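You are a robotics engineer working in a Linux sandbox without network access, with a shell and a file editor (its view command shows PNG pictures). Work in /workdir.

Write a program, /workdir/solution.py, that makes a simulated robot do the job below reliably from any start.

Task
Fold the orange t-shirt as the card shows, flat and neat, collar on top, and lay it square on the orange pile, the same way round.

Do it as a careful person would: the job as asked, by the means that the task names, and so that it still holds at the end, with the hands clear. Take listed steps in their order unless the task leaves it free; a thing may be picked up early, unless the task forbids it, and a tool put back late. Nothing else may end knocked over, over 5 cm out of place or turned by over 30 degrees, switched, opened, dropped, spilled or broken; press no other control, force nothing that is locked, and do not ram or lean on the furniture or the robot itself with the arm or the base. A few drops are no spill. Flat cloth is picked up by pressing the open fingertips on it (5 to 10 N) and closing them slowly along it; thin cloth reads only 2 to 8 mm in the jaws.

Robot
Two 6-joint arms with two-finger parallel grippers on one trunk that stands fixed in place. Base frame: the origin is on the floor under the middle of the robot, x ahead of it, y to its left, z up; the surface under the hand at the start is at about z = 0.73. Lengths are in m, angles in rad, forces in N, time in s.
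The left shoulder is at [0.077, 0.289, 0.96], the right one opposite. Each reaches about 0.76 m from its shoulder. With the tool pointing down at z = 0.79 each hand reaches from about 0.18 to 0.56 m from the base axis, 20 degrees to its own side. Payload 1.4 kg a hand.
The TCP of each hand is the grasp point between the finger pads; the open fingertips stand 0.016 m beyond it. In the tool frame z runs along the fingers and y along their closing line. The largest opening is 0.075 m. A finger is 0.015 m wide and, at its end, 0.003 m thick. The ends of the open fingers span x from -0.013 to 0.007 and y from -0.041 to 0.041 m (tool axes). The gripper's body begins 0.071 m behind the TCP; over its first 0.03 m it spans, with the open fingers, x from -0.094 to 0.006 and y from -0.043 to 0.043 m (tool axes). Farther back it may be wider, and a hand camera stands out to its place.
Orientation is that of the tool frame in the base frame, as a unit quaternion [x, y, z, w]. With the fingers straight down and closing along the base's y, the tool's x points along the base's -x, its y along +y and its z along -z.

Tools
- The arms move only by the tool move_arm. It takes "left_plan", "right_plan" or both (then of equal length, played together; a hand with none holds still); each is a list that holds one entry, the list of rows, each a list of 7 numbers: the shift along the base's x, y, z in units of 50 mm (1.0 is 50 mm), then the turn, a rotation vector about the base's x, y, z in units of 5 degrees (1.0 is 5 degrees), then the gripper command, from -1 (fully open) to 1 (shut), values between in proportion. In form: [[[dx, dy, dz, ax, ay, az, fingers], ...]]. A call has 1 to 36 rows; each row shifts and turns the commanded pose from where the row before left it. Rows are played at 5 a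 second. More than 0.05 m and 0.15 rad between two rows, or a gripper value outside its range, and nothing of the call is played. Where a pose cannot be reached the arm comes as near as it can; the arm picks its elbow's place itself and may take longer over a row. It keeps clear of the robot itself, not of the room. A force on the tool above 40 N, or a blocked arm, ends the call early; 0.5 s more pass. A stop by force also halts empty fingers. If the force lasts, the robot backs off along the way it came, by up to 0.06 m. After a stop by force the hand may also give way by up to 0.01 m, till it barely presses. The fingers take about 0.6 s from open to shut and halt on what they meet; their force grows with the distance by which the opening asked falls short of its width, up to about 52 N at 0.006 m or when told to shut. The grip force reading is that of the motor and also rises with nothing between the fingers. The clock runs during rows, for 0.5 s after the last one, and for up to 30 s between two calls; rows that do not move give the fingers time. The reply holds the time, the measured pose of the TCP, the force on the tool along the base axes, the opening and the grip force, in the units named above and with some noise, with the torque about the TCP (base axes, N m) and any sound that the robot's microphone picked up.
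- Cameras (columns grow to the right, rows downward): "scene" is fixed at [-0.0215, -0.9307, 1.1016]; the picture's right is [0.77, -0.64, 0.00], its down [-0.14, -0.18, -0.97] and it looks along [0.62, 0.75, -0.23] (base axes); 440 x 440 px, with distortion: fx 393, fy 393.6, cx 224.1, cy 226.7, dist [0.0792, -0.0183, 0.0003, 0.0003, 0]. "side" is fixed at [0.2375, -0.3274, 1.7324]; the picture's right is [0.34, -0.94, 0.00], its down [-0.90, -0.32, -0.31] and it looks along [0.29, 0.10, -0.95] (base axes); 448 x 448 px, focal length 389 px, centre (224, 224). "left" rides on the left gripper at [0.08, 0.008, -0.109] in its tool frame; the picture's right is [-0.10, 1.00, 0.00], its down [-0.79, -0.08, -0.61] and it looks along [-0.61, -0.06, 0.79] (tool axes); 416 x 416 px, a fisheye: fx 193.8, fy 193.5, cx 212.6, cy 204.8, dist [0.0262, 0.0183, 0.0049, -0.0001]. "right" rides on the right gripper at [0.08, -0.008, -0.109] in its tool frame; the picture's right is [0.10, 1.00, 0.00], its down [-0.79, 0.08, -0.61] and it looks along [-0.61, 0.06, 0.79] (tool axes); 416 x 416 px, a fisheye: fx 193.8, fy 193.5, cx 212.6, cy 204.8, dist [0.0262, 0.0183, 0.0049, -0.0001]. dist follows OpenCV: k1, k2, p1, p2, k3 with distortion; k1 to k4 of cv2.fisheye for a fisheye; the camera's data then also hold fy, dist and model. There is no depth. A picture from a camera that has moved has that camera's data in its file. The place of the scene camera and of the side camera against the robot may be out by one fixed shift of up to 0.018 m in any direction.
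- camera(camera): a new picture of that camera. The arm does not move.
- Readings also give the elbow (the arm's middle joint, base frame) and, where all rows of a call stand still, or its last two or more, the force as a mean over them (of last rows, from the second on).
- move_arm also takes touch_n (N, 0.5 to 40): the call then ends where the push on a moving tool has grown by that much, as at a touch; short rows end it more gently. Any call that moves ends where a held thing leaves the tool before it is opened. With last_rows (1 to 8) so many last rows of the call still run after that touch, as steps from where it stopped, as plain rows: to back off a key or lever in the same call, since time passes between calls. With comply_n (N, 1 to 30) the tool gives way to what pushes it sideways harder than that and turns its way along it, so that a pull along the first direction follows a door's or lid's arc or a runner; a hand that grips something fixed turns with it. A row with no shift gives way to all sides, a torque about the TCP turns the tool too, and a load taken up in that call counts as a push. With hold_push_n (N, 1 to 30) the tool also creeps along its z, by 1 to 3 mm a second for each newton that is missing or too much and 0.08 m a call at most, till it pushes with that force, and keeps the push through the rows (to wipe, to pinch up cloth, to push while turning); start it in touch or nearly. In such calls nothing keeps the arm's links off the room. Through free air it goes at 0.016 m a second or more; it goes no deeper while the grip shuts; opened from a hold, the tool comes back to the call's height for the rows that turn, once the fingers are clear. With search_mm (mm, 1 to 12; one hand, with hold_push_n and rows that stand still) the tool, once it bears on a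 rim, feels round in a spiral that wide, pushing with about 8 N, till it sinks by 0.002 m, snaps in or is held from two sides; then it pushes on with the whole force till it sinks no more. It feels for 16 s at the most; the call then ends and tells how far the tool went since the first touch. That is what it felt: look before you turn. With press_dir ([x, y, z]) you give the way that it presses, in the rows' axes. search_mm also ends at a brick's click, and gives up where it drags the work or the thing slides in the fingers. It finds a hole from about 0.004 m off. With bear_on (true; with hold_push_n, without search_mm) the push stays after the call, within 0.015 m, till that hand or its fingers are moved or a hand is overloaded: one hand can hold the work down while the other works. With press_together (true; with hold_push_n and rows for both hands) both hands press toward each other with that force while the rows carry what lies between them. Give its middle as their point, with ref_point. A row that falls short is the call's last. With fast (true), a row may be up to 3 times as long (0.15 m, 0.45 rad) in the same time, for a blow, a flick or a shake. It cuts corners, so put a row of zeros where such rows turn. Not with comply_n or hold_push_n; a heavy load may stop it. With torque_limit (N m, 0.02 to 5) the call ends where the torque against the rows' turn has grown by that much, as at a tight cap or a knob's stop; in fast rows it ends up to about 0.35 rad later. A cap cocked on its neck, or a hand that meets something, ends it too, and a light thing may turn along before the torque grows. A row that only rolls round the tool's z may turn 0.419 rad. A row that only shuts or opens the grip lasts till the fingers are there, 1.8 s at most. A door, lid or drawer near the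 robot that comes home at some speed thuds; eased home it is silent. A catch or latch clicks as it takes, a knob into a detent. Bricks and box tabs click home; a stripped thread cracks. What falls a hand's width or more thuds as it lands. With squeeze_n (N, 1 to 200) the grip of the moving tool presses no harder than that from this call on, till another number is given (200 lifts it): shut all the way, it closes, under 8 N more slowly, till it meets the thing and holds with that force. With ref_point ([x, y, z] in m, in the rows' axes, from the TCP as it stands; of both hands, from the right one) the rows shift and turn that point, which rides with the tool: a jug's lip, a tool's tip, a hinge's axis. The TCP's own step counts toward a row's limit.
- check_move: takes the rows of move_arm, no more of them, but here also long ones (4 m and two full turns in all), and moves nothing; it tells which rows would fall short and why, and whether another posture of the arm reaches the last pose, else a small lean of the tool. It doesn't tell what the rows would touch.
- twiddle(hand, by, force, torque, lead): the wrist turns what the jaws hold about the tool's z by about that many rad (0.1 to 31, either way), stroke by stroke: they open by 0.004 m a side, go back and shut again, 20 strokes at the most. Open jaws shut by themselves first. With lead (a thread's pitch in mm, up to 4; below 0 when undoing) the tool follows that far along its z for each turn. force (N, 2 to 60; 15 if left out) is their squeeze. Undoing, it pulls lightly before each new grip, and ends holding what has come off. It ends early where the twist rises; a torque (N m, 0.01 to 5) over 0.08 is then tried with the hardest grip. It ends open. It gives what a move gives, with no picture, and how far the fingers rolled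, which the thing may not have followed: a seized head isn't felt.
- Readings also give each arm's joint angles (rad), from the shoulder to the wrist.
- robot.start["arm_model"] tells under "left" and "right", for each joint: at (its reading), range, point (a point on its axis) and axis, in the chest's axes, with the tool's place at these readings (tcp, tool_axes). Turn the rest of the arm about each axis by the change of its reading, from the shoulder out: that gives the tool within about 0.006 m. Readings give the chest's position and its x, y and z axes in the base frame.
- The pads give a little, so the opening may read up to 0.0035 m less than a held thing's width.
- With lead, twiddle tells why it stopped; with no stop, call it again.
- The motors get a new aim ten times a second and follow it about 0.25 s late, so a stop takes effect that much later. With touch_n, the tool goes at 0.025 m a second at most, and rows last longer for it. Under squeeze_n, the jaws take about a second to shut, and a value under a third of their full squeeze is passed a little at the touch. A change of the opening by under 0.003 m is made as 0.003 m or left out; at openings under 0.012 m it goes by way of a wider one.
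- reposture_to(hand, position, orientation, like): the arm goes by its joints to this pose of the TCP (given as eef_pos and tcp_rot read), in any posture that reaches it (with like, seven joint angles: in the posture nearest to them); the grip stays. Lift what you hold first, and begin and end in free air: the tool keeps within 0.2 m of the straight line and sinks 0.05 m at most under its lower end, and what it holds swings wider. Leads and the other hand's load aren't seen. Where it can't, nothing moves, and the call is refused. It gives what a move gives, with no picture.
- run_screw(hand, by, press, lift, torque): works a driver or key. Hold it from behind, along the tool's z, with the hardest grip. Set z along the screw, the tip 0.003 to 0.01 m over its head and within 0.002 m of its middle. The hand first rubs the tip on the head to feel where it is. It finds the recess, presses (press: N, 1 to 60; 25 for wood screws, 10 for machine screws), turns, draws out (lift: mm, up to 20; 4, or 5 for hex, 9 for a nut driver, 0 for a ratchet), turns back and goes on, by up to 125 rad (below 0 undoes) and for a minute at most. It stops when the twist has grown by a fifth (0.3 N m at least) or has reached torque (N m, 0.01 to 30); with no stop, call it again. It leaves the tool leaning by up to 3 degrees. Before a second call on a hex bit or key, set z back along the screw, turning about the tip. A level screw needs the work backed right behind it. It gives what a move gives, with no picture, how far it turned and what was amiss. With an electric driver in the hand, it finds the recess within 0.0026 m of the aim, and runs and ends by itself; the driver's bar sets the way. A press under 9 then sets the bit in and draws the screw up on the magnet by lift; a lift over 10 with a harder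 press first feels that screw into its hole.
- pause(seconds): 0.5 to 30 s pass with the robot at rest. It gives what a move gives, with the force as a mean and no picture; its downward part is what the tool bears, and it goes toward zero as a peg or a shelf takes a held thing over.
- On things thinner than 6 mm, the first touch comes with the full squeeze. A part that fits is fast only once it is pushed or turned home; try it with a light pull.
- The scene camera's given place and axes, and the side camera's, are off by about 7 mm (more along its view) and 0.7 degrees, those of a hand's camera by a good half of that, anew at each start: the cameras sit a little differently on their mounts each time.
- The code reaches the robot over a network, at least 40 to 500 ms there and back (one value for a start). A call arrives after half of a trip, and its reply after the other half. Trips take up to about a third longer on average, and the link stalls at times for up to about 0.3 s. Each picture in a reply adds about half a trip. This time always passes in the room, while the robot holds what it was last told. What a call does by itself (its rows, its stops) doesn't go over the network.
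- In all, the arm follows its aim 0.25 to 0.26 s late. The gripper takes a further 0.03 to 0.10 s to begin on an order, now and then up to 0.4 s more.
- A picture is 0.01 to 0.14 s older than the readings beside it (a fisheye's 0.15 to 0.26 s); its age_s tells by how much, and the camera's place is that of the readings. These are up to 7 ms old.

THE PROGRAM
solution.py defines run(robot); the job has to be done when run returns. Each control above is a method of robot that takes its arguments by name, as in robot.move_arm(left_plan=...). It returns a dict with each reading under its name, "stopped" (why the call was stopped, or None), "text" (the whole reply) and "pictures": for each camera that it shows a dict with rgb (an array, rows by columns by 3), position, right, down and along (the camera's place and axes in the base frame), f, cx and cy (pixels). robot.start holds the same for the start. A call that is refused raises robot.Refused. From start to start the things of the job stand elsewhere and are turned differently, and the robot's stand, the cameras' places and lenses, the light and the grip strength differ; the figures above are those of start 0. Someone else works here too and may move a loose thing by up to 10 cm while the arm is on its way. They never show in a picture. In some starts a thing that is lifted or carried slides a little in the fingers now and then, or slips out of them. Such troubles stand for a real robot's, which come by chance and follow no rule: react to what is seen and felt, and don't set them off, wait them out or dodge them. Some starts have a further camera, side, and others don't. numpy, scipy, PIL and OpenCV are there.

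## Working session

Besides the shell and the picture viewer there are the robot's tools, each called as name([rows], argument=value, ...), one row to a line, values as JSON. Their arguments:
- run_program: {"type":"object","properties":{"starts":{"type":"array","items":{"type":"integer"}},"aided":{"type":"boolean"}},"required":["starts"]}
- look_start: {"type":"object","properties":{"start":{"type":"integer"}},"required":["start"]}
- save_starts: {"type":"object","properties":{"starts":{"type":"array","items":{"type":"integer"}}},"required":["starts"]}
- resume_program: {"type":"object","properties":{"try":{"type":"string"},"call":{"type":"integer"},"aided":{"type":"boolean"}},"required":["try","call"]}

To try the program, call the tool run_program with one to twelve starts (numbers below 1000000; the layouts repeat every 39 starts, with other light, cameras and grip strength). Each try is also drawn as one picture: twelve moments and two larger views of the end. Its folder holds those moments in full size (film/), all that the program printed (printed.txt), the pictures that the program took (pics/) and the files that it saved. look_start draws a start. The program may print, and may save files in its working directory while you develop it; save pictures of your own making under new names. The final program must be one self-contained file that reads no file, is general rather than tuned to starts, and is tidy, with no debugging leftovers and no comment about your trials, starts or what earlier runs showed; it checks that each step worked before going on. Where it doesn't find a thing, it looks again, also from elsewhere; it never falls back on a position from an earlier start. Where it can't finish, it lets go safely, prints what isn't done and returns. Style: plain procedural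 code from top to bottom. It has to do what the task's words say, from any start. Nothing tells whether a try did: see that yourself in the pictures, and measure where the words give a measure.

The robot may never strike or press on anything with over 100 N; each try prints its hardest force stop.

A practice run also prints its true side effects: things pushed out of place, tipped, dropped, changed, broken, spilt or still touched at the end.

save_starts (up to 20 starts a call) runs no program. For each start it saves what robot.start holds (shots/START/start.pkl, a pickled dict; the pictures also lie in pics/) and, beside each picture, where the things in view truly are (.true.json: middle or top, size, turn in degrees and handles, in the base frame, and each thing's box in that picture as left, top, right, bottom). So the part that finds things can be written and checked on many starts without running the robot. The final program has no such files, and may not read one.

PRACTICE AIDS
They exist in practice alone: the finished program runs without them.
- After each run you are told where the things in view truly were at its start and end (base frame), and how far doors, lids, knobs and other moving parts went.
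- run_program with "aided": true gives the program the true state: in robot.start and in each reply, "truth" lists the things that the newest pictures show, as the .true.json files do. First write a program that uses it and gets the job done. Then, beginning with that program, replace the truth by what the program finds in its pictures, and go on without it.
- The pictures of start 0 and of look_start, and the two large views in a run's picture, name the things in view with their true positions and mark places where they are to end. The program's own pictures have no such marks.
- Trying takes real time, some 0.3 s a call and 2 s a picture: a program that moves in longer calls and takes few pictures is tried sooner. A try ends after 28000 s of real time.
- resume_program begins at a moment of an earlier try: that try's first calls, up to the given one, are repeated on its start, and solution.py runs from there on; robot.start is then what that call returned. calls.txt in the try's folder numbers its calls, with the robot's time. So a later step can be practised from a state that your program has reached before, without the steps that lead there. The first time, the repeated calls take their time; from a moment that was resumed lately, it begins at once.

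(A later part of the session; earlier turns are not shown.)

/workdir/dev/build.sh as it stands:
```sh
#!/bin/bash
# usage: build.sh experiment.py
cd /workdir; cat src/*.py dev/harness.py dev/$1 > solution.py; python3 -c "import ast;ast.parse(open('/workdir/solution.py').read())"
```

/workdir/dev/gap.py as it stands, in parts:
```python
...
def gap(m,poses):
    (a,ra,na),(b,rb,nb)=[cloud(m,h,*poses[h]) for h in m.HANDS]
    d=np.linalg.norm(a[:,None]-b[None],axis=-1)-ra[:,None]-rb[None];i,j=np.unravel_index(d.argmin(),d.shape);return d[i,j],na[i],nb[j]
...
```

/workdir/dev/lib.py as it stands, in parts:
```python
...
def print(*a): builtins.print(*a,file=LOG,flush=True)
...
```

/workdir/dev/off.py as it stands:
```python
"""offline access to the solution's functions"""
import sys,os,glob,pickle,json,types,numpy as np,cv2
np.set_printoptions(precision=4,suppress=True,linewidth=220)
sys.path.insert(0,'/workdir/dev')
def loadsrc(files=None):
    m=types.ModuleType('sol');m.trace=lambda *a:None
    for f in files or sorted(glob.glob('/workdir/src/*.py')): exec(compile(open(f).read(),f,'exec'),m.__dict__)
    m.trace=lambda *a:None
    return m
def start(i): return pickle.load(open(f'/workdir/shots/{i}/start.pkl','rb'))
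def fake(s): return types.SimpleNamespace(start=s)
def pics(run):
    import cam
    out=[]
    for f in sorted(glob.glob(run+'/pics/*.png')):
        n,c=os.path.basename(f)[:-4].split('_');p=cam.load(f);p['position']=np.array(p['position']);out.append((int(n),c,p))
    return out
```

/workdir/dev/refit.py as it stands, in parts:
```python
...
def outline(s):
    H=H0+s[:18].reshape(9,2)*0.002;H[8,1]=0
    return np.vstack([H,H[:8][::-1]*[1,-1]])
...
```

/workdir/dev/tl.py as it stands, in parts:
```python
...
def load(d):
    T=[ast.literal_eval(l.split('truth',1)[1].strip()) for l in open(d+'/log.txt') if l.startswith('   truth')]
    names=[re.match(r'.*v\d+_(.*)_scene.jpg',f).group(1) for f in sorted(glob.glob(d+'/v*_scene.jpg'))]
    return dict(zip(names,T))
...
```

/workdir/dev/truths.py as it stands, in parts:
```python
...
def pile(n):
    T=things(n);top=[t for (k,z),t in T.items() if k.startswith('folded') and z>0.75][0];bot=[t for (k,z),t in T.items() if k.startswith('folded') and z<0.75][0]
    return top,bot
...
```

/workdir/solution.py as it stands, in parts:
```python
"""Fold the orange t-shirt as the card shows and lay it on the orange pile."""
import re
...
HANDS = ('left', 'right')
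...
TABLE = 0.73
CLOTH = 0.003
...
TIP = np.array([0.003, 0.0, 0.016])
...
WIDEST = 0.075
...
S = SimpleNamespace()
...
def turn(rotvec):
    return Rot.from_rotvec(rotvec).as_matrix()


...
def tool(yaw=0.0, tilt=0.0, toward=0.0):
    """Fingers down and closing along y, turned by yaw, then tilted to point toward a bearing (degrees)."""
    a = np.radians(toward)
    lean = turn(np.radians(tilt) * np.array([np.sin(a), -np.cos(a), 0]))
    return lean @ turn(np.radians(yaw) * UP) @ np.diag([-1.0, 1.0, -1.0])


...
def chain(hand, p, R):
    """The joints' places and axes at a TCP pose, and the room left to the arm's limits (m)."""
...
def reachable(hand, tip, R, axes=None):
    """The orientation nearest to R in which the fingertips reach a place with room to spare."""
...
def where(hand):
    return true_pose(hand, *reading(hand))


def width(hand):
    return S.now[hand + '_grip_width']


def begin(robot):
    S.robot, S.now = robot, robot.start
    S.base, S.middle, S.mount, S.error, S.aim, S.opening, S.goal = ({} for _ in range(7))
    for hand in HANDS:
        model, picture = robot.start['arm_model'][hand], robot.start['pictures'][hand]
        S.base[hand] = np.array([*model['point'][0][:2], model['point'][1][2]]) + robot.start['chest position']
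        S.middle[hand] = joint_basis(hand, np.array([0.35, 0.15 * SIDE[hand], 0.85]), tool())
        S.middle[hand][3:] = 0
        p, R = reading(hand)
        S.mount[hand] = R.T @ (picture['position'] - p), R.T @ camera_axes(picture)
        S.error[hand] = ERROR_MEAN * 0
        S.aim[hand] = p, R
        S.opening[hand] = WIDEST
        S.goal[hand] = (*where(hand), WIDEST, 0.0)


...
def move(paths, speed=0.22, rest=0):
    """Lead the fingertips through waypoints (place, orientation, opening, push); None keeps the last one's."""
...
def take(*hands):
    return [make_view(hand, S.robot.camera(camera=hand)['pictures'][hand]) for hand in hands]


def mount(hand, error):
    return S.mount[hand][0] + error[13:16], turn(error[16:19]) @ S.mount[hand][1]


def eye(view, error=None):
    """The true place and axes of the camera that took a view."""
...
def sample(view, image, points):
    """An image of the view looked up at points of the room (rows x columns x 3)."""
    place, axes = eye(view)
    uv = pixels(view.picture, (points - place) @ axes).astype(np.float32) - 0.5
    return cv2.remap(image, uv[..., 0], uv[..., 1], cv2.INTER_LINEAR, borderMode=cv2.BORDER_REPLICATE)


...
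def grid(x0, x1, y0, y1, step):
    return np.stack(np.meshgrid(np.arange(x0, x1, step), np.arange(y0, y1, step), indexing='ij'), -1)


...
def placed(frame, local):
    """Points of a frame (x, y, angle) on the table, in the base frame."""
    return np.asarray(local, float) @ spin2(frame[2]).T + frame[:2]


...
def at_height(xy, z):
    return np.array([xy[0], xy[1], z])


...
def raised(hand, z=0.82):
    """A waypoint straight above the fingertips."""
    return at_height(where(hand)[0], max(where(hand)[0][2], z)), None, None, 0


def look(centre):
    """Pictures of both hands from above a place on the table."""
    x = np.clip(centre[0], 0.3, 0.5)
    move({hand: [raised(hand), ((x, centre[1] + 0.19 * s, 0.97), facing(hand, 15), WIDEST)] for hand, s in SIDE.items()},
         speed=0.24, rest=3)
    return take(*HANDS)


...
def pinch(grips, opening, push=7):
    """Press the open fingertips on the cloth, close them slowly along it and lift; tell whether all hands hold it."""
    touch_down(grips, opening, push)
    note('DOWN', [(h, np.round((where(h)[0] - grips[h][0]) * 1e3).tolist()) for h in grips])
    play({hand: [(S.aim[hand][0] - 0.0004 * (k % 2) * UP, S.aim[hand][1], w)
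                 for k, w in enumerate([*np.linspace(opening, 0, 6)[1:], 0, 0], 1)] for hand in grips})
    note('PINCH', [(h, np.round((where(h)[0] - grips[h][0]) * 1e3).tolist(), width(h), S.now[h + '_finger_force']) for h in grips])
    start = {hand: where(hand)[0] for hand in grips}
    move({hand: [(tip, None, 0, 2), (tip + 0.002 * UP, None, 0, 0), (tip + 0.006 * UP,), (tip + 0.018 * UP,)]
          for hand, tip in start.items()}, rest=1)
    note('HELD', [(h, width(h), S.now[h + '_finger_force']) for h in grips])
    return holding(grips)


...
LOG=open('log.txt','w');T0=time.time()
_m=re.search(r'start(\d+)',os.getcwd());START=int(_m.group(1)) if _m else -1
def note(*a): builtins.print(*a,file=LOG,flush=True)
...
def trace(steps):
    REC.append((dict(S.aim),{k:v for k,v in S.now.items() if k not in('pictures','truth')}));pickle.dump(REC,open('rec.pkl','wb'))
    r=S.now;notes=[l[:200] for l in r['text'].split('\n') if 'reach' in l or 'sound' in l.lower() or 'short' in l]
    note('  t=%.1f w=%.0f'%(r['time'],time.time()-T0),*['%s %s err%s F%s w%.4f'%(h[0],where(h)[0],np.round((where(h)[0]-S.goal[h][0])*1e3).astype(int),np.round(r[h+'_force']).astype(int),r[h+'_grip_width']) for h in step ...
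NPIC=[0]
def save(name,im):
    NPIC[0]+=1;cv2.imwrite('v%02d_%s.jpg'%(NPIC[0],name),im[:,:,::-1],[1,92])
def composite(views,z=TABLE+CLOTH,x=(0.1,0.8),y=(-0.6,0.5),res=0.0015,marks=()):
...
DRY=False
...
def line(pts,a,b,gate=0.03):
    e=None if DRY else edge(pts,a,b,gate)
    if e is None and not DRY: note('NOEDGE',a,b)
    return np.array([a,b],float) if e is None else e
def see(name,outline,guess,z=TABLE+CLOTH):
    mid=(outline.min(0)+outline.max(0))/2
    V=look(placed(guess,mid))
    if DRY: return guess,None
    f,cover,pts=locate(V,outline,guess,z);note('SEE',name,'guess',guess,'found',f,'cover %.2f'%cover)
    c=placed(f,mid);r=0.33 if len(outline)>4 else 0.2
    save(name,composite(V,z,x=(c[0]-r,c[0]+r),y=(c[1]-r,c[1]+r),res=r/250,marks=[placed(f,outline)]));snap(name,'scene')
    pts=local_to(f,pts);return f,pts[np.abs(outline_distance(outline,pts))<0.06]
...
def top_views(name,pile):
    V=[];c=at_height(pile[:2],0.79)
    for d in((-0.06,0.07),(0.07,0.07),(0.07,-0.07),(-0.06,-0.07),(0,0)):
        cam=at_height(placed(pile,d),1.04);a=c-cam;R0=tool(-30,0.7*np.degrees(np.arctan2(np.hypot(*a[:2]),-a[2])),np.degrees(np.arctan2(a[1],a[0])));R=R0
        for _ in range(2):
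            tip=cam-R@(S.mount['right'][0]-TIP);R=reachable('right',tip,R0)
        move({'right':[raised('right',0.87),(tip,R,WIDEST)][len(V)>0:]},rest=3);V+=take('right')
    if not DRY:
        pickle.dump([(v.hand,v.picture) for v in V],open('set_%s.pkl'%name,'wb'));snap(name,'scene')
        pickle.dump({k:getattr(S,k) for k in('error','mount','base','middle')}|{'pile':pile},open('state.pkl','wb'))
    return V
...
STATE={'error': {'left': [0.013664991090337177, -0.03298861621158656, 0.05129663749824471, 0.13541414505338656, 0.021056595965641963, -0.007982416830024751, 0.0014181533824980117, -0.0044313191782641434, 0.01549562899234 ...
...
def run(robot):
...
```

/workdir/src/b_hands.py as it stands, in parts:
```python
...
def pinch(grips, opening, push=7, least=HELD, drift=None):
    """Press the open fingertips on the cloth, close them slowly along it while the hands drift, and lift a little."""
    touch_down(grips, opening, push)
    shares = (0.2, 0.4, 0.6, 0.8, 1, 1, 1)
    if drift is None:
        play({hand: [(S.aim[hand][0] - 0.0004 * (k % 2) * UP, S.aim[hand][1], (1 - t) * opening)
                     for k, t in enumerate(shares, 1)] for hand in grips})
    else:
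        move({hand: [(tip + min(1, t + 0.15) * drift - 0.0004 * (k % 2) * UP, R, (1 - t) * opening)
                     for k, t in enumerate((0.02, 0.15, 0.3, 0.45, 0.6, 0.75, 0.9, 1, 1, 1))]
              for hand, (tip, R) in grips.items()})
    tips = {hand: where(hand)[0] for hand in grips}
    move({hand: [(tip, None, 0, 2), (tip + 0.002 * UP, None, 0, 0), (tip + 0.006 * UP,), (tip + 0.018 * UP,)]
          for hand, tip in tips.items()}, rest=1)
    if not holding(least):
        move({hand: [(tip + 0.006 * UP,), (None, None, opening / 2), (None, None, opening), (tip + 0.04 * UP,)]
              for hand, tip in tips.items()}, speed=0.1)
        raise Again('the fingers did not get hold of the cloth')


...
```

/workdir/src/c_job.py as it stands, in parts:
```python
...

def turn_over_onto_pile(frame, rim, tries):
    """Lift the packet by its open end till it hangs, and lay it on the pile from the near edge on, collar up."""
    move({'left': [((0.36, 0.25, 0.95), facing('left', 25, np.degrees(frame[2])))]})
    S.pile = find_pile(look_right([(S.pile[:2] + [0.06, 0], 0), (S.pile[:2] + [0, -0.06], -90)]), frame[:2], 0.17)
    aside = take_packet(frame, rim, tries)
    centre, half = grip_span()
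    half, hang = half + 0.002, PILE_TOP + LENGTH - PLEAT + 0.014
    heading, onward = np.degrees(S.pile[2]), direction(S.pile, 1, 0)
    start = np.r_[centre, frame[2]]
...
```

```bash
cd /workdir && cp dev/harness.py dev/harness_old.py && cp dev/mock.py dev/mock_old.py && cat > dev/harness.py <<'EOF'


# ---- dev harness
import os,re,time,pickle,builtins
np.set_printoptions(precision=4,suppress=True,linewidth=220)
LOG=open('log.txt','w');T0=time.time();DRY=False
_m=re.search(r'start(\d+)',os.getcwd());START=int(_m.group(1)) if _m else -1
def note(*a): builtins.print(*a,file=LOG,flush=True)
REC=[]
def trace(steps):
    if DRY: return
    REC.append((dict(S.aim),{k:v for k,v in S.now.items() if k not in('pictures','truth')}));pickle.dump(REC,open('rec.pkl','wb'))
    r=S.now;notes=[l[:200] for l in r['text'].split('\n') if 'reach' in l or 'sound' in l.lower() or 'short' in l]
    note('  t=%.1f w=%.0f'%(r['time'],time.time()-T0),*['%s %s err%s F%s w%.4f g%.0f'%(h[0],where(h)[0],np.round((where(h)[0]-S.goal[h][0])*1e3).astype(int),np.round(r[h+'_force']).astype(int),r[h+'_grip_width'],r[h+'_finger_force']) for h in steps],r['stopped'] or '',*notes)
NPIC=[0]
def save(name,im):
    NPIC[0]+=1;cv2.imwrite('v%02d_%s.jpg'%(NPIC[0],name),im[:,:,::-1],[1,92])
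def composite(views,z=TABLE+CLOTH,x=(0.1,0.8),y=(-0.6,0.5),res=0.0015,marks=()):
    xy=grid(x[0],x[1],y[0],y[1],res)[::-1,::-1];P=np.concatenate([xy,np.full(xy.shape[:2]+(1,),z)],-1)
    tot=np.zeros(xy.shape[:2]+(3,));W=np.zeros(xy.shape[:2])
    for v in views:
        d=P-eye(v)[0];w=(1.0001-sample(v,v.hidden.astype(np.float32),P))*(d[...,2]/(d**2).sum(-1))**8
        tot+=w[...,None]*sample(v,v.picture['rgb'],P);W+=w
    im=(tot/W[...,None]).astype(np.uint8).copy();o=im.copy()
    px=lambda p:(int(round((xy[0,0,1]-p[1])/res)),int(round((xy[0,0,0]-p[0])/res)))
    for g in np.arange(-1,1,0.1):
        cv2.line(o,px((g,1)),px((g,-1)),(0,255,255),1);cv2.line(o,px((0,g)),px((1,g)),(0,255,255),1)
    im=cv2.addWeighted(im,0.8,o,0.2,0)
    for g in np.arange(-1,1,0.1):
        cv2.putText(im,'%.1f'%g,(2,px((g,0))[1]),0,0.4,(0,0,255),1);cv2.putText(im,'%.1f'%g,(px((0,g))[0],12),0,0.4,(0,0,255),1)
    for m in marks:
        m=np.atleast_2d(m)
        if len(m)==1: cv2.circle(im,px(m[0]),3,(0,255,0),1)
        else: cv2.polylines(im,[np.array([px(p) for p in m])],True,(0,0,255),1)
    return im
def snap(name,*cams):
    if DRY: return
    for c in cams[::-1]:
        try: r=S.robot.camera(camera=c)
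        except Exception as e: continue
        save(name+'_'+c,r['pictures'][c]['rgb'])
    for t in r.get('truth',[]):
        if t['name']=='orange t-shirt': note('   truth',dict({k:v for k,v in t.items() if k not in('name','box')},snap=name))
        elif t['name'].startswith('folded') and t['centre'][2]>0.75: note('   pile',name,t['centre'],t['yaw'])
def keep_state():
    pickle.dump({k:getattr(S,k) for k in('error','mount','base','middle','pile')},open('state.pkl','wb'))
def top_views(name):
    V=[];pile=S.pile;c=at_height(pile[:2],0.79)
    for d in((-0.06,0.07),(0.07,0.07),(0.07,-0.07),(-0.06,-0.07),(0,0)):
        cam=at_height(placed(pile,d),1.04);a=c-cam;R0=tool(-30,0.7*np.degrees(np.arctan2(np.hypot(*a[:2]),-a[2])),np.degrees(np.arctan2(a[1],a[0])));R=R0
        for _ in range(2):
            tip=cam-R@(S.mount['right'][0]-TIP);R=reachable('right',tip,R0)
        move({'right':[raised('right',0.87),(tip,R,WIDEST)][len(V)>0:]},rest=3);V+=take('right')
    if not DRY:
        pickle.dump([(v.hand,v.picture) for v in V],open('set_%s.pkl'%name,'wb'));snap(name,'scene');keep_state()
def resume(robot):
    S.robot,S.now,S.expected=robot,robot.start,None
    for k in('error','base','middle'): setattr(S,k,{h:np.array(v) for h,v in STATE[k].items()})
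    for k in('mount','aim'): setattr(S,k,{h:tuple(np.array(x) for x in v) for h,v in STATE[k].items()})
    S.opening={h:WIDEST for h in HANDS};S.goal={h:(*where(h),WIDEST,0.0) for h in HANDS};S.pile=np.array(STATE['pile'])
def wrap(f):
    old=globals()[f.__name__.lstrip('_')];globals()[f.__name__.lstrip('_')]=lambda *a,**k:f(old,*a,**k)
STAGE=['start']
@wrap
def _play(old,steps,fast=False):
    try: old(steps,fast)
    finally: trace(steps)
@wrap
def _do(old,step,*a):
    STAGE[0]=step.__name__;note('STEP',step.__name__);keep_state();return old(step,*a)
NAMES=dict(turn_sideways='flat',turn_face_down='turned',fold_second_side='flipped',turn_collar_away='sides',fold_hem_up='strip',turn_round='packet',turn_over_onto_pile='round')
@wrap
def _spot(old,*a,**k):
    f,c=old(*a,**k);note('  spot',f,'cover %.2f'%c);return f,c
@wrap
def _look(old,c):
    S.seen=old(c);return S.seen
@wrap
def _find(old,outline,guess,z):
    f,rim=old(outline,guess,z);name=NAMES.get(STAGE[0],STAGE[0]);note('SEE',name,'guess',guess,'found',f)
    c=placed(f,(outline.min(0)+outline.max(0))/2);r=0.33 if len(outline)>4 else 0.2
    save(name,composite(S.seen,z,x=(c[0]-r,c[0]+r),y=(c[1]-r,c[1]+r),res=r/250,marks=[placed(f,outline)]));snap(name,'scene')
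    pickle.dump([(v.hand,v.picture) for v in S.seen],open('set_%s.pkl'%name,'wb'))
    return f,rim
@wrap
def _find_pile(old,*a):
    f=old(*a);note('PILE',f);return f
AGREE=[False]
@wrap
def _agreement(old,views,*a):
    x=old(views,*a);note('AGREE',STAGE[0],'%.3f'%x)
    if not DRY: pickle.dump(([(v.hand,v.picture) for v in views],a),open('hover_%s.pkl'%STAGE[0],'wb'))
    return x if AGREE[0] else 1.0
@wrap
def _pinch(old,*a,**k):
    try: old(*a,**k);note('PINCH',STAGE[0],['%.4f'%width(h) for h in HANDS])
    except Again as e: note('AGAIN',STAGE[0],e);raise
@wrap
def _check_hold(old):
    note('HOLD',STAGE[0],['%.4f'%width(h) for h in HANDS])
    if STAGE[0]=='turn_over_onto_pile':
        snap('carry','scene')
    old()
@wrap
def _let_go(old,*a):
    if STAGE[0]=='turn_over_onto_pile': snap('laid','scene','right')
    old(*a)
@wrap
def _overhang(old):
    x=old();note('OVERHANG %.4f'%x);return x
EOF
cat > dev/v1.py <<'EOF'
ORDER=[9,12,14,8,15,19,0,10,3,11,1,16]
_i=ORDER.index(START%39) if START%39 in ORDER else 0
FLIP=_i%3
DRIFT=[0,0.8][(_i//3)%2]
OPEN_END,PLEAT=[(0.058,0.050),(0.066,0.058)][_i%2]
LAY_END=(0.118 if DRIFT else 0.124)-PLEAT
PAT=[0,4][(_i//2)%2]
note('VAR flip',FLIP,'drift',DRIFT,'open',OPEN_END,'pat',PAT)
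@wrap
def _stroke_collar(old):
    top_views('end0');old();snap('end1','scene')
@wrap
def _overhang(old):
    top_views('end2');return old()
EOF
cat > dev/mock.py <<'EOF'
"""dry run of solution.py on an ideal robot: prints the room to limits for each call"""
import sys;sys.path.insert(0,'/workdir/dev')
from off import *
import gap as GAP
from scipy.spatial.transform import Rotation as Rot
class Mock:
    class Refused(Exception): pass
    def __init__(s,m,n):
        s.m=m;s.start=start(n);s.r=dict(s.start);s.aim={h:(np.array(s.r[h+'_eef_pos']),Rot.from_quat(s.r[h+'_tcp_rot']).as_matrix()) for h in m.HANDS};s.n=0
    def move_arm(s,fast=False,**k):
        m=s.m;s.r=dict(s.r,stopped=None,text='');out=[]
        A=dict(s.aim);gm=(9,)
        for i in range(len(list(k.values())[0][0])):
            for h in m.HANDS:
                if h+'_plan' in k: r=k[h+'_plan'][0][i];A[h]=A[h][0]+np.array(r[:3])*.05,m.turn(np.radians(r[3:6])*5)@A[h][1]
            g=GAP.gap(m,A);g=(g[0]-(0.04 if 'fore' in g or 'upper' in g else 0),)+g[1:];gm=min(gm,g)
        if gm[0]<0.02: out.append('GAP %.3f %s %s t=%.0f'%(*gm,s.r['time']))
        for h in m.HANDS:
            if h+'_plan' not in k: continue
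            rows=k[h+'_plan'][0];p,R=s.aim[h];rm=9;cz=9;pl=9
            for r in rows:
                assert np.linalg.norm(r[:3])<=1+2*fast and np.linalg.norm(r[3:6])*5<=8.59*(1+2*fast)
                p=p+np.array(r[:3])*.05;R=m.turn(np.radians(r[3:6])*5)@R;rm=min(rm,m.chain(h,p,R)[2])
                c=p+R@[0.08,0,-0.109];cz=min(cz,c[2])
                if c[2]<0.91: pl=min(pl,c[0])
            s.aim[h]=p,R;s.r[h+'_eef_pos']=p;s.r[h+'_tcp_rot']=Rot.from_matrix(R).as_quat();s.r[h+'_finger_force']=50;s.r[h+'_grip_width']=max(0.0045,(1-rows[-1][6])/2*.075)
            if rm<0.003 or cz<0.765 or pl<0.185: out.append('%s to %s room %.3f camz %.3f camx %.3f'%(h,m.S.goal[h][0],rm,cz,pl))
        s.r['time']+=0.2*len(rows)+0.8;s.n+=1;assert len(rows)<=36
        if out: print('  call',s.n,getattr(m,'STAGE',[''])[0],*out)
        return s.r
    def camera(s,camera): return s.start
    def pause(s,seconds): s.r['time']+=seconds;return s.r
def dry(n):
    os.makedirs('/tmp/dry_start%d'%n,exist_ok=True);os.chdir('/tmp/dry_start%d'%n)
    m=types.ModuleType('sol');exec(compile(open('/workdir/solution.py').read(),'solution.py','exec'),m.__dict__)
    t=json.load(open(glob.glob('/workdir/shots/%d/pics/*scene.true.json'%(n%39))[0]))['things'];t=[x for x in t if x['name']=='orange t-shirt'][0]
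    fr=np.array([t['neck'][0]-0.484,t['neck'][1],0]);m.survey=lambda:(fr,[]);m.DRY=True;import truths;tp=truths.pile(n)[0];pile=np.r_[tp['centre'][:2],np.radians(tp['yaw']+90)]
    m.take=lambda *a:[];m.find_pile=lambda *a:pile;m.agreement=lambda *a:1;m.overhang=lambda:0
    def find(outline,guess,z):
        m.look(m.placed(guess,(outline.min(0)+outline.max(0))/2));m.S.expected=outline,guess,z
        return guess,np.vstack([np.linspace(a,b,40) for a,b in zip(outline,np.roll(outline,-1,0))])
    m.find=find
    r=Mock(m,n%39);print('start',n,fr,pile);m.run(r);print('  time %.0f calls %d'%(r.r['time'],r.n))
if __name__=='__main__':
    for n in sys.argv[1:]: dry(int(n))
EOF
bash dev/build.sh v1.py && time python3 dev/mock.py 9 12 14
```

```text
start 9 [0.174 0.    0.   ] [ 0.391  -0.419   0.2269]
  call 71 turn_over_onto_pile left to [ 0.5052 -0.2751  0.854 ] room 0.018 camz 0.758 camx 0.399
  time 237 calls 83
start 12 [0.174 0.    0.   ] [ 0.317  -0.372   0.0175]
  call 32 turn_collar_away right to [ 0.6578 -0.0611  0.736 ] room 0.019 camz 0.763 camx 0.440
  time 234 calls 82
start 14 [0.174 0.    0.   ] [ 0.33   -0.386   0.2618]
  call 32 turn_collar_away right to [ 0.6578 -0.0611  0.736 ] room 0.017 camz 0.764 camx 0.440
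  call 67 turn_over_onto_pile GAP 0.000 rail upper t=166
  call 68 turn_over_onto_pile GAP 0.000 rail upper t=174
  call 69 turn_over_onto_pile GAP 0.006 rail upper t=175
  call 70 turn_over_onto_pile GAP -0.001 rail upper t=176
  time 234 calls 83
real	0m19.970s
user	0m18.820s
sys	0m0.175s
```

```bash
cd /workdir && (python3 dev/mock.py 0 1 2 3 4 5 6 7 > /tmp/m1.txt & python3 dev/mock.py 8 10 11 13 15 16 17 18 19 > /tmp/m2.txt; wait); cat /tmp/m1.txt /tmp/m2.txt | cut -c1-150
```

```text
start 0 [ 0.224 -0.05   0.   ] [ 0.345  -0.417   0.0349]
  time 236 calls 82
start 1 [ 0.174 -0.05   0.   ] [ 0.351  -0.454   0.3665]
  call 67 turn_over_onto_pile GAP -0.019 rail upper t=168
  call 68 turn_over_onto_pile GAP -0.010 rail upper t=176
  call 69 turn_over_onto_pile GAP -0.016 rail upper t=178
  call 70 turn_over_onto_pile GAP -0.015 rail upper t=179
  time 238 calls 83
start 2 [0.174 0.05  0.   ] [ 0.327  -0.324   0.1222]
  call 32 turn_collar_away right to [ 0.6578 -0.0138  0.736 ] room 0.018 camz 0.756 camx 0.431
  call 47 turn_round right to [ 0.6566 -0.0253  0.74  ] room 0.030 camz 0.750 camx 0.659
  call 48 turn_round right to [ 0.345  -0.0913  0.74  ] room 0.025 camz 0.753 camx 0.228
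  time 237 calls 82
start 3 [0.224 0.1   0.   ] [ 0.372  -0.257  -0.0873]
  call 32 turn_collar_away right to [0.6578 0.0086 0.736 ] room 0.017 camz 0.744 camx 0.431
  call 47 turn_round right to [ 0.6566 -0.003   0.74  ] room 0.023 camz 0.749 camx 0.659
  call 48 turn_round right to [ 0.345  -0.0243  0.74  ] room 0.027 camz 0.752 camx 0.227
  call 49 turn_round GAP 0.017 rail rail t=125
  call 55 turn_round GAP 0.019 rail rail t=140
  time 234 calls 82
start 4 [0.174 0.    0.   ] [ 0.333  -0.378  -0.2618]
  call 32 turn_collar_away right to [ 0.6578 -0.0611  0.736 ] room 0.019 camz 0.763 camx 0.440
  call 70 turn_over_onto_pile left to [ 0.5006 -0.2959  0.854 ] room 0.018 camz 0.760 camx 0.412
  time 236 calls 82
start 5 [0.174 0.05  0.   ] [ 0.33   -0.358   0.1571]
  call 32 turn_collar_away right to [ 0.6578 -0.0137  0.736 ] room 0.018 camz 0.756 camx 0.431
  call 47 turn_round right to [ 0.6566 -0.0253  0.74  ] room 0.030 camz 0.750 camx 0.659
  call 48 turn_round right to [ 0.345  -0.1253  0.74  ] room 0.027 camz 0.753 camx 0.228
  time 236 calls 82
start 6 [0.174 0.    0.   ] [ 0.336  -0.402  -0.1571]
  call 32 turn_collar_away right to [ 0.6578 -0.0611  0.736 ] room 0.017 camz 0.764 camx 0.440
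  call 70 turn_over_onto_pile left to [ 0.4941 -0.3028  0.854 ] room 0.017 camz 0.762 camx 0.392
  time 236 calls 82
start 7 [0.174 0.05  0.   ] [ 0.369  -0.349  -0.0175]
  call 32 turn_collar_away right to [ 0.6578 -0.0138  0.736 ] room 0.018 camz 0.756 camx 0.431
  call 47 turn_round right to [ 0.6566 -0.0253  0.74  ] room 0.030 camz 0.750 camx 0.659
  call 48 turn_round right to [ 0.345  -0.1163  0.74  ] room 0.027 camz 0.753 camx 0.228
  time 236 calls 82
start 8 [0.224 0.05  0.   ] [ 0.394  -0.347   0.2618]
  call 32 turn_collar_away right to [ 0.6578 -0.0138  0.736 ] room 0.018 camz 0.756 camx 0.435
  call 47 turn_round right to [ 0.6566 -0.0253  0.74  ] room 0.030 camz 0.750 camx 0.659
  call 48 turn_round right to [ 0.345  -0.1143  0.74  ] room 0.027 camz 0.753 camx 0.228
  time 237 calls 82
start 10 [ 0.224 -0.1    0.   ] [ 0.381  -0.475   0.1396]
  call 70 turn_over_onto_pile left to [ 0.4364 -0.3445  0.794 ] room 0.014 camz 0.759 camx 0.277
  call 71 turn_over_onto_pile left to [ 0.504  -0.3264  0.8552] room 0.005 camz 0.749 camx 0.378
  time 237 calls 83
start 11 [0.224 0.1   0.   ] [ 0.449  -0.318   0.2094]
  call 32 turn_collar_away right to [0.6578 0.0086 0.736 ] room 0.017 camz 0.744 camx 0.431
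  call 47 turn_round right to [ 0.6566 -0.003   0.74  ] room 0.023 camz 0.749 camx 0.659
  call 48 turn_round right to [ 0.345  -0.0853  0.74  ] room 0.020 camz 0.752 camx 0.228
  time 238 calls 82
start 13 [0.174 0.05  0.   ] [ 0.383  -0.364   0.2443]
  call 32 turn_collar_away right to [ 0.6578 -0.0137  0.736 ] room 0.018 camz 0.756 camx 0.431
  call 47 turn_round right to [ 0.6566 -0.0253  0.74  ] room 0.030 camz 0.750 camx 0.659
  call 48 turn_round right to [ 0.345  -0.1273  0.74  ] room 0.028 camz 0.753 camx 0.228
  time 236 calls 82
start 15 [0.174 0.    0.   ] [ 0.317  -0.371   0.0873]
  call 32 turn_collar_away right to [ 0.6578 -0.0611  0.736 ] room 0.020 camz 0.763 camx 0.440
  call 67 turn_over_onto_pile GAP 0.018 rail upper t=167
  call 69 turn_over_onto_pile GAP 0.020 rail upper t=176
  time 235 calls 82
start 16 [ 0.224 -0.05   0.   ] [ 0.37   -0.428  -0.0175]
  call 71 turn_over_onto_pile left to [ 0.5126 -0.3165  0.854 ] room 0.005 camz 0.749 camx 0.381
  time 237 calls 83
start 17 [ 0.174 -0.05   0.   ] [ 0.316  -0.436  -0.0175]
  call 67 turn_over_onto_pile GAP 0.013 rail upper t=168
  call 68 turn_over_onto_pile GAP 0.013 rail upper t=176
  call 69 turn_over_onto_pile GAP 0.018 rail upper t=178
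  call 70 turn_over_onto_pile GAP 0.014 rail upper t=179
  call 71 turn_over_onto_pile left to [ 0.4616 -0.3239  0.854 ] room 0.018 camz 0.748 camx 0.386
  time 239 calls 83
start 18 [ 0.174 -0.05   0.   ] [ 0.317  -0.431   0.0349]
  call 67 turn_over_onto_pile GAP 0.005 rail upper t=168
  call 68 turn_over_onto_pile GAP 0.005 rail upper t=176
  call 69 turn_over_onto_pile GAP 0.010 rail upper t=178
  call 70 turn_over_onto_pile GAP 0.006 rail upper t=179
  call 71 turn_over_onto_pile left to [ 0.4565 -0.3115  0.854 ] room 0.017 camz 0.760 camx 0.374
  time 237 calls 83
start 19 [0.174 0.    0.   ] [ 0.347  -0.402  -0.0175]
  call 32 turn_collar_away right to [ 0.6578 -0.0611  0.736 ] room 0.020 camz 0.763 camx 0.440
  call 70 turn_over_onto_pile left to [ 0.4924 -0.2987  0.854 ] room 0.018 camz 0.762 camx 0.402
  time 235 calls 82
```

run_program(starts=[87,90,92,86,93,97,78,88,81,89,79,94], aided=true)

```text
start 87: the program ran to its end; ended at 327 s after 184 calls; force stops 0; side effects: none; picture: runs/022_start87/film.png
truly, at the start (base frame, m): orange t-shirt middle [0.434, 0.0, 0.732], its own corners (two of the hem, then the upper outer ends) [[0.174, 0.182, 0.732], [0.174, -0.182, 0.733], [0.561, -0.275, 0.733], [0.561, 0.274, 0.733]], the middle of its top edge [0.658, 0.0, 0.732], 100% lying open; folded orange t-shirt middle [0.391, -0.419, 0.761], turned -77.0 degrees; folded orange t-shirt middle [0.391, -0.409, 0.74], turned -80.0 degrees; small brown beer bottle middle [0.38, 0.553, 0.8], turned -10.0 degrees
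truly, at the end (base frame, m): orange t-shirt middle [0.356, -0.448, 0.784], its own corners (two of the hem, then the upper outer ends) [[0.435, -0.364, 0.781], [0.447, -0.427, 0.787], [0.35, -0.398, 0.794], [0.391, -0.469, 0.78]], the middle of its top edge [0.465, -0.405, 0.773], 26% lying open; folded orange t-shirt middle [0.367, -0.431, 0.761], turned -65.0 degrees; folded orange t-shirt middle [0.363, -0.429, 0.74], turned -68.0 degrees; folding card middle [0.663, -0.421, 0.863], turned -73.0 degrees; small brown beer bottle middle [0.38, 0.553, 0.8], turned -10.0 degrees; small green beer bottle middle [0.467, 0.553, 0.8], turned 60.0 degrees

start 90: the program ran to its end; ended at 285 s after 162 calls; force stops 0; side effects: none; picture: runs/022_start90/film.png
truly, at the start (base frame, m): orange t-shirt middle [0.434, 0.0, 0.732], its own corners (two of the hem, then the upper outer ends) [[0.174, 0.182, 0.732], [0.174, -0.182, 0.733], [0.561, -0.275, 0.733], [0.561, 0.274, 0.733]], the middle of its top edge [0.658, 0.0, 0.732], 100% lying open; folded orange t-shirt middle [0.317, -0.372, 0.761], turned -89.0 degrees; folded orange t-shirt middle [0.314, -0.369, 0.74], turned -91.0 degrees
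truly, at the end (base frame, m): orange t-shirt middle [0.299, -0.375, 0.783], its own corners (two of the hem, then the upper outer ends) [[0.402, -0.334, 0.78], [0.387, -0.411, 0.779], [0.325, -0.321, 0.789], [0.333, -0.421, 0.781]], the middle of its top edge [0.421, -0.362, 0.773], 26% lying open; folded orange t-shirt middle [0.319, -0.371, 0.761], turned -90.0 degrees; folded orange t-shirt middle [0.316, -0.368, 0.74], turned -92.0 degrees; folding card middle [0.721, -0.423, 0.863], turned -93.0 degrees; small brown beer bottle middle [0.38, 0.553, 0.8], turned -10.0 degrees; small green beer bottle middle [0.467, 0.553, 0.8], turned 60.0 degrees

start 92: the program ran to its end; ended at 318 s after 180 calls; force stops 1, the hardest at 40 N; side effects: none; picture: runs/022_start92/film.png
truly, at the start (base frame, m): orange t-shirt middle [0.434, 0.0, 0.732], its own corners (two of the hem, then the upper outer ends) [[0.174, 0.182, 0.732], [0.174, -0.182, 0.733], [0.561, -0.275, 0.733], [0.561, 0.274, 0.733]], the middle of its top edge [0.658, 0.0, 0.732], 100% lying open; folded orange t-shirt middle [0.33, -0.386, 0.761], turned -75.0 degrees; folded orange t-shirt middle [0.329, -0.377, 0.74], turned -77.0 degrees
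truly, at the end (base frame, m): orange t-shirt middle [0.316, -0.334, 0.771], its own corners (two of the hem, then the upper outer ends) [[0.347, -0.199, 0.732], [0.361, -0.216, 0.736], [0.342, -0.348, 0.785], [0.298, -0.252, 0.771]], the middle of its top edge [0.451, -0.375, 0.773], 35% lying open; folded orange t-shirt middle [0.337, -0.38, 0.761], turned -78.0 degrees; folded orange t-shirt middle [0.335, -0.371, 0.74], turned -81.0 degrees; folding card middle [0.714, -0.42, 0.863], turned -89.0 degrees; small brown beer bottle middle [0.38, 0.553, 0.8], turned -10.0 degrees; small green beer bottle middle [0.467, 0.553, 0.8], turned 60.0 degrees
Not done: the shirt is on the pile, but not square with it.

start 86: the program ran to its end; ended at 338 s after 161 calls; force stops 0; side effects: none; picture: runs/022_start86/film.png
truly, at the start (base frame, m): orange t-shirt middle [0.484, 0.05, 0.732], its own corners (two of the hem, then the upper outer ends) [[0.224, 0.232, 0.732], [0.224, -0.132, 0.733], [0.611, -0.224, 0.733], [0.611, 0.324, 0.733]], the middle of its top edge [0.708, 0.05, 0.732], 100% lying open; folded orange t-shirt middle [0.394, -0.347, 0.761], turned -75.0 degrees; folded orange t-shirt middle [0.393, -0.338, 0.74], turned -78.0 degrees
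truly, at the end (base frame, m): orange t-shirt middle [0.377, -0.355, 0.783], its own corners (two of the hem, then the upper outer ends) [[0.456, -0.298, 0.788], [0.478, -0.342, 0.786], [0.391, -0.296, 0.786], [0.401, -0.397, 0.781]], the middle of its top edge [0.487, -0.33, 0.781], 25% lying open; folded orange t-shirt middle [0.399, -0.346, 0.761], turned -77.0 degrees; folded orange t-shirt middle [0.398, -0.337, 0.74], turned -79.0 degrees; folding card middle [0.784, -0.38, 0.863], turned -90.0 degrees; small brown beer bottle middle [0.43, 0.603, 0.8], turned -10.0 degrees

start 93: the program ran to its end; ended at 317 s after 179 calls; force stops 0; side effects: none; picture: runs/022_start93/film.png
truly, at the start (base frame, m): orange t-shirt middle [0.434, 0.0, 0.732], its own corners (two of the hem, then the upper outer ends) [[0.174, 0.182, 0.732], [0.174, -0.182, 0.733], [0.561, -0.275, 0.733], [0.561, 0.274, 0.733]], the middle of its top edge [0.658, 0.0, 0.732], 100% lying open; folded orange t-shirt middle [0.317, -0.371, 0.761], turned -85.0 degrees; folded orange t-shirt middle [0.317, -0.365, 0.74], turned -88.0 degrees; small brown beer bottle middle [0.38, 0.553, 0.8], turned -10.0 degrees; small green beer bottle middle [0.467, 0.553, 0.8], turned 60.0 degrees
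truly, at the end (base frame, m): orange t-shirt middle [0.292, -0.347, 0.783], its own corners (two of the hem, then the upper outer ends) [[0.391, -0.32, 0.776], [0.238, -0.206, 0.739], [0.328, -0.332, 0.772], [0.315, -0.317, 0.772]], the middle of its top edge [0.43, -0.362, 0.773], 27% lying open; folded orange t-shirt middle [0.327, -0.365, 0.761], turned -90.0 degrees; folded orange t-shirt middle [0.321, -0.362, 0.74], turned -91.0 degrees; folding card middle [0.741, -0.432, 0.863], turned -95.0 degrees; small brown beer bottle middle [0.38, 0.553, 0.8], turned -10.0 degrees; small green beer bottle middle [0.467, 0.553, 0.8], turned 60.0 degrees
Not done: the shirt is on the pile, but not square with it.

start 97: the program ran to its end; ended at 302 s after 166 calls; force stops 1, the hardest at 40 N; side effects: none; picture: runs/022_start97/film.png
truly, at the start (base frame, m): orange t-shirt middle [0.434, 0.0, 0.732], its own corners (two of the hem, then the upper outer ends) [[0.174, 0.182, 0.732], [0.174, -0.182, 0.733], [0.561, -0.275, 0.733], [0.561, 0.274, 0.733]], the middle of its top edge [0.658, 0.0, 0.732], 100% lying open; folded orange t-shirt middle [0.347, -0.402, 0.761], turned -91.0 degrees; folded orange t-shirt middle [0.345, -0.399, 0.74], turned -93.0 degrees; small brown beer bottle middle [0.38, 0.553, 0.8], turned -10.0 degrees; small green beer bottle middle [0.467, 0.553, 0.8], turned 60.0 degrees
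truly, at the end (base frame, m): orange t-shirt middle [0.326, -0.399, 0.783], its own corners (two of the hem, then the upper outer ends) [[0.436, -0.349, 0.78], [0.4, -0.423, 0.783], [0.337, -0.35, 0.786], [0.329, -0.396, 0.777]], the middle of its top edge [0.437, -0.419, 0.78], 28% lying open; folded orange t-shirt middle [0.348, -0.402, 0.761], turned -91.0 degrees; folded orange t-shirt middle [0.345, -0.399, 0.74], turned -93.0 degrees; folding card middle [0.718, -0.424, 0.863], turned -88.0 degrees; small brown beer bottle middle [0.38, 0.553, 0.8], turned -10.0 degrees; small green beer bottle middle [0.467, 0.553, 0.8], turned 60.0 degrees

start 78: the program ran to its end; ended at 338 s after 162 calls; force stops 0; side effects: none; picture: runs/022_start78/film.png
truly, at the start (base frame, m): orange t-shirt middle [0.484, -0.05, 0.732], its own corners (two of the hem, then the upper outer ends) [[0.224, 0.132, 0.732], [0.224, -0.232, 0.733], [0.611, -0.325, 0.733], [0.611, 0.224, 0.733]], the middle of its top edge [0.708, -0.05, 0.732], 100% lying open; folded orange t-shirt middle [0.345, -0.417, 0.761], turned -88.0 degrees; folded orange t-shirt middle [0.342, -0.413, 0.74], turned -91.0 degrees; small brown beer bottle middle [0.43, 0.503, 0.8], turned -10.0 degrees
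truly, at the end (base frame, m): orange t-shirt middle [0.342, -0.421, 0.783], its own corners (two of the hem, then the upper outer ends) [[0.43, -0.403, 0.79], [0.447, -0.44, 0.779], [0.381, -0.362, 0.788], [0.39, -0.391, 0.782]], the middle of its top edge [0.45, -0.419, 0.773], 25% lying open; folded orange t-shirt middle [0.345, -0.417, 0.761], turned -88.0 degrees; folded orange t-shirt middle [0.342, -0.413, 0.74], turned -91.0 degrees; small brown beer bottle middle [0.43, 0.503, 0.8], turned -10.0 degrees; small green beer bottle middle [0.517, 0.503, 0.8], turned 60.0 degrees; folding card middle [0.782, -0.447, 0.863], turned -92.0 degrees; small brown beer bottle middle [0.43, 0.589, 0.8], turned -50.0 degrees; caddy floor middle [0.31, 0.585, 0.759], turned -90.0 degrees

start 88: the program ran to its end; ended at 329 s after 164 calls; force stops 0; side effects: none; picture: runs/022_start88/film.png
truly, at the start (base frame, m): orange t-shirt middle [0.484, -0.1, 0.732], its own corners (two of the hem, then the upper outer ends) [[0.224, 0.082, 0.732], [0.224, -0.282, 0.733], [0.611, -0.375, 0.733], [0.611, 0.174, 0.733]], the middle of its top edge [0.708, -0.1, 0.732], 100% lying open; folded orange t-shirt middle [0.381, -0.475, 0.761], turned -82.0 degrees; folded orange t-shirt middle [0.381, -0.466, 0.74], turned -85.0 degrees; small brown beer bottle middle [0.43, 0.453, 0.8], turned -10.0 degrees
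truly, at the end (base frame, m): orange t-shirt middle [0.385, -0.469, 0.784], its own corners (two of the hem, then the upper outer ends) [[0.481, -0.416, 0.78], [0.471, -0.475, 0.784], [0.383, -0.432, 0.795], [0.424, -0.498, 0.783]], the middle of its top edge [0.501, -0.48, 0.772], 26% lying open; folded orange t-shirt middle [0.381, -0.475, 0.761], turned -82.0 degrees; folded orange t-shirt middle [0.381, -0.466, 0.74], turned -85.0 degrees; small brown beer bottle middle [0.43, 0.453, 0.8], turned -10.0 degrees; folding card middle [0.76, -0.518, 0.863], turned -91.0 degrees; small green beer bottle middle [0.517, 0.453, 0.8], turned 60.0 degrees; small brown beer bottle middle [0.43, 0.539, 0.8], turned -50.0 degrees; caddy floor middle [0.31, 0.535, 0.759], turned -90.0 degrees; small green beer bottle middle [0.517, 0.539, 0.8], turned 20.0 degrees

start 81: the program ran to its end; ended at 297 s after 163 calls; force stops 0; side effects: none; picture: runs/022_start81/film.png
truly, at the start (base frame, m): orange t-shirt middle [0.484, 0.1, 0.732], its own corners (two of the hem, then the upper outer ends) [[0.224, 0.282, 0.732], [0.224, -0.082, 0.733], [0.611, -0.175, 0.733], [0.611, 0.374, 0.733]], the middle of its top edge [0.708, 0.1, 0.732], 100% lying open; folded orange t-shirt middle [0.372, -0.257, 0.761], turned -95.0 degrees; folded orange t-shirt middle [0.369, -0.258, 0.74], turned -98.0 degrees
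truly, at the end (base frame, m): orange t-shirt middle [0.355, -0.257, 0.781], its own corners (two of the hem, then the upper outer ends) [[0.47, -0.226, 0.781], [0.447, -0.313, 0.773], [0.389, -0.199, 0.788], [0.376, -0.302, 0.781]], the middle of its top edge [0.476, -0.27, 0.774], 28% lying open; folded orange t-shirt middle [0.373, -0.257, 0.761], turned -96.0 degrees; folded orange t-shirt middle [0.371, -0.259, 0.74], turned -99.0 degrees; folding card middle [0.757, -0.318, 0.863], turned -89.0 degrees

start 89: the program ran to its end; ended at 318 s after 163 calls; force stops 1, the hardest at 40 N; side effects: none; picture: runs/022_start89/film.png
truly, at the start (base frame, m): orange t-shirt middle [0.484, 0.1, 0.732], its own corners (two of the hem, then the upper outer ends) [[0.224, 0.282, 0.732], [0.224, -0.082, 0.733], [0.611, -0.175, 0.733], [0.611, 0.374, 0.733]], the middle of its top edge [0.708, 0.1, 0.732], 100% lying open; folded orange t-shirt middle [0.449, -0.318, 0.761], turned -78.0 degrees; folded orange t-shirt middle [0.448, -0.309, 0.74], turned -81.0 degrees
truly, at the end (base frame, m): orange t-shirt middle [0.424, -0.317, 0.781], its own corners (two of the hem, then the upper outer ends) [[0.525, -0.256, 0.779], [0.526, -0.338, 0.775], [0.457, -0.253, 0.786], [0.471, -0.368, 0.781]], the middle of its top edge [0.549, -0.303, 0.773], 27% lying open; folded orange t-shirt middle [0.449, -0.318, 0.761], turned -78.0 degrees; folded orange t-shirt middle [0.449, -0.309, 0.74], turned -81.0 degrees; folding card middle [0.765, -0.323, 0.863], turned -89.0 degrees

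start 79: the program ran to its end; ended at 335 s after 182 calls; force stops 0; side effects: none; picture: runs/022_start79/film.png
truly, at the start (base frame, m): orange t-shirt middle [0.434, -0.05, 0.732], its own corners (two of the hem, then the upper outer ends) [[0.174, 0.132, 0.732], [0.174, -0.232, 0.733], [0.561, -0.324, 0.733], [0.561, 0.224, 0.733]], the middle of its top edge [0.658, -0.05, 0.732], 100% lying open; folded orange t-shirt middle [0.351, -0.454, 0.761], turned -69.0 degrees; folded orange t-shirt middle [0.349, -0.447, 0.74], turned -71.0 degrees; small brown beer bottle middle [0.38, 0.503, 0.8], turned -10.0 degrees; small green beer bottle middle [0.467, 0.503, 0.8], turned 60.0 degrees
truly, at the end (base frame, m): orange t-shirt middle [0.343, -0.409, 0.776], its own corners (two of the hem, then the upper outer ends) [[0.31, -0.254, 0.741], [0.365, -0.289, 0.738], [0.354, -0.427, 0.78], [0.364, -0.378, 0.781]], the middle of its top edge [0.452, -0.415, 0.777], 32% lying open; folded orange t-shirt middle [0.351, -0.453, 0.761], turned -69.0 degrees; folded orange t-shirt middle [0.349, -0.447, 0.74], turned -71.0 degrees; folding card middle [0.703, -0.483, 0.863], turned -91.0 degrees; small brown beer bottle middle [0.38, 0.503, 0.8], turned -10.0 degrees; small green beer bottle middle [0.467, 0.503, 0.8], turned 60.0 degrees; small brown beer bottle middle [0.38, 0.589, 0.8], turned -50.0 degrees
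Not done: the shirt is on the pile, but not square with it.

start 94: the program ran to its end; ended at 234 s after 149 calls; force stops 0; side effects: none; picture: runs/022_start94/film.png
truly, at the start (base frame, m): orange t-shirt middle [0.484, -0.05, 0.732], its own corners (two of the hem, then the upper outer ends) [[0.224, 0.132, 0.732], [0.224, -0.232, 0.733], [0.611, -0.325, 0.733], [0.611, 0.224, 0.733]], the middle of its top edge [0.708, -0.05, 0.732], 100% lying open; folded orange t-shirt middle [0.37, -0.428, 0.761], turned -91.0 degrees; folded orange t-shirt middle [0.367, -0.426, 0.74], turned -93.0 degrees
truly, at the end (base frame, m): orange t-shirt middle [0.393, -0.04, 0.74], its own corners (two of the hem, then the upper outer ends) [[0.287, -0.033, 0.742], [0.317, -0.109, 0.747], [0.333, -0.006, 0.735], [0.364, -0.088, 0.743]], the middle of its top edge [0.276, -0.107, 0.732], 30% lying open; folded orange t-shirt middle [0.37, -0.428, 0.761], turned -91.0 degrees; folded orange t-shirt middle [0.367, -0.426, 0.74], turned -93.0 degrees; small brown beer bottle middle [0.43, 0.503, 0.8], turned -10.0 degrees
Stopped, because a hand did not get to the cloth. Not done: turning it over onto the pile, smoothing it.
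```

```bash
cd /workdir; for n in 87 90 92 86 93 97 78 88 81 89 79 94; do echo "== $n $(grep VAR runs/022_start$n/log.txt)"; grep -E "^(PINCH|AGAIN|AGREE|OVERHANG)" runs/022_start$n/log.txt | sed -e "s/turn_over_onto_pile/OVER/; s/turn_face_down/flip/; s/fold_second_side/sideB/; s/turn_collar_away/away/; s/fold_hem_up/hem/; s/turn_round/round/; s/turn_sideways/sidew/; s/[][',]//g; s/AGREE /A:/; s/PINCH /P:/; s/the fingers did not get hold of the cloth/MISS/" | tr '\n' '|'; echo; done
```

```text
== 87 VAR flip 0 drift 0 open 0.058 pat 0
A:sidew 1.000|A:flip 1.000|P:flip 0.0032 0.0027|A:sideB 0.999|P:sideB 0.0032 0.0019|A:away 1.000|A:hem 0.995|P:hem 0.0041 0.0038|A:round 0.993|A:OVER 0.998|AGAIN OVER MISS|A:OVER 0.989|P:OVER 0.0051 0.0067|OVERHANG 0.0159|
== 90 VAR flip 1 drift 0 open 0.066 pat 0
A:sidew 1.000|A:flip 1.000|P:flip 0.0032 0.0029|A:sideB 1.000|P:sideB 0.0023 0.0021|A:away 1.000|A:hem 1.000|P:hem 0.0029 0.0027|A:round 1.000|A:OVER 0.998|P:OVER 0.0073 0.0071|OVERHANG 0.0091|
== 92 VAR flip 2 drift 0 open 0.058 pat 4
A:sidew 1.000|A:flip 0.999|P:flip 0.0034 0.0029|A:sideB 0.946|P:sideB 0.0023 0.0016|A:away 1.000|A:hem 0.999|P:hem 0.0031 0.0031|A:round 0.995|A:OVER 0.979|AGAIN OVER MISS|A:OVER 0.973|P:OVER 0.0034 0.0042|OVERHANG 0.0674|
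== 86 VAR flip 0 drift 0.8 open 0.066 pat 4
A:sidew 1.000|A:flip 0.999|P:flip 0.0031 0.0031|A:sideB 0.997|P:sideB 0.0024 0.0022|A:away 1.000|A:hem 0.992|P:hem 0.0054 0.0029|A:round 0.990|A:OVER 0.995|P:OVER 0.0066 0.0063|OVERHANG 0.0142|
== 93 VAR flip 1 drift 0.8 open 0.058 pat 0
A:sidew 1.000|A:flip 0.995|P:flip 0.0029 0.0032|A:sideB 1.000|P:sideB 0.0029 0.0023|A:away 1.000|A:hem 0.990|P:hem 0.0032 0.0023|A:round 0.995|A:OVER 0.980|AGAIN OVER MISS|A:OVER 0.982|P:OVER 0.0041 0.0041|OVERHANG 0.0394|
== 97 VAR flip 2 drift 0.8 open 0.066 pat 0
A:sidew 1.000|A:flip 0.997|P:flip 0.0033 0.0029|A:sideB 1.000|P:sideB 0.0022 0.0022|A:away 0.994|A:hem 0.999|P:hem 0.0031 0.0029|A:round 0.995|A:OVER 0.983|P:OVER 0.0044 0.0057|OVERHANG 0.0233|
== 78 VAR flip 0 drift 0 open 0.058 pat 4
A:sidew 1.000|A:flip 0.997|P:flip 0.0031 0.0027|A:sideB 0.987|P:sideB 0.0034 0.0020|A:away 1.000|A:hem 1.000|P:hem 0.0031 0.0020|A:round 0.999|A:OVER 0.998|P:OVER 0.0041 0.0065|OVERHANG 0.0130|
== 88 VAR flip 1 drift 0 open 0.066 pat 4
A:sidew 1.000|A:flip 1.000|P:flip 0.0030 0.0030|A:sideB 1.000|P:sideB 0.0032 0.0027|A:away 0.999|A:hem 1.000|P:hem 0.0055 0.0025|A:round 0.999|A:OVER 0.993|P:OVER 0.0060 0.0065|OVERHANG 0.0209|
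== 81 VAR flip 2 drift 0 open 0.058 pat 0
A:sidew 1.000|A:flip 0.994|P:flip 0.0030 0.0029|A:sideB 0.986|P:sideB 0.0034 0.0022|A:away 1.000|A:hem 1.000|P:hem 0.0030 0.0027|A:round 0.995|A:OVER 0.975|P:OVER 0.0040 0.0043|OVERHANG 0.0127|
== 89 VAR flip 0 drift 0.8 open 0.066 pat 0
A:sidew 0.999|A:flip 0.996|P:flip 0.0031 0.0031|A:sideB 0.997|P:sideB 0.0023 0.0023|A:away 1.000|A:hem 0.999|P:hem 0.0035 0.0031|A:round 0.996|A:OVER 0.998|P:OVER 0.0070 0.0070|OVERHANG 0.0054|
== 79 VAR flip 1 drift 0.8 open 0.058 pat 4
A:sidew 1.000|A:flip 1.000|P:flip 0.0030 0.0030|A:sideB 1.000|P:sideB 0.0026 0.0023|A:away 1.000|A:hem 1.000|P:hem 0.0023 0.0030|A:round 0.999|A:OVER 0.986|AGAIN OVER MISS|A:OVER 0.989|P:OVER 0.0033 0.0046|OVERHANG 0.1014|
== 94 VAR flip 2 drift 0.8 open 0.066 pat 4
A:sidew 1.000|A:flip 0.998|P:flip 0.0035 0.0031|A:sideB 0.974|P:sideB 0.0023 0.0027|A:away 1.000|A:hem 1.000|P:hem 0.0023 0.0023|A:round 0.994|A:OVER 0.993|AGAIN OVER a hand did not get to the cloth|A:OVER 0.989|AGAIN OVER a hand did not get to the cloth|A:OVER 0.992|AGAIN OVER a hand did not get to the cloth|
```

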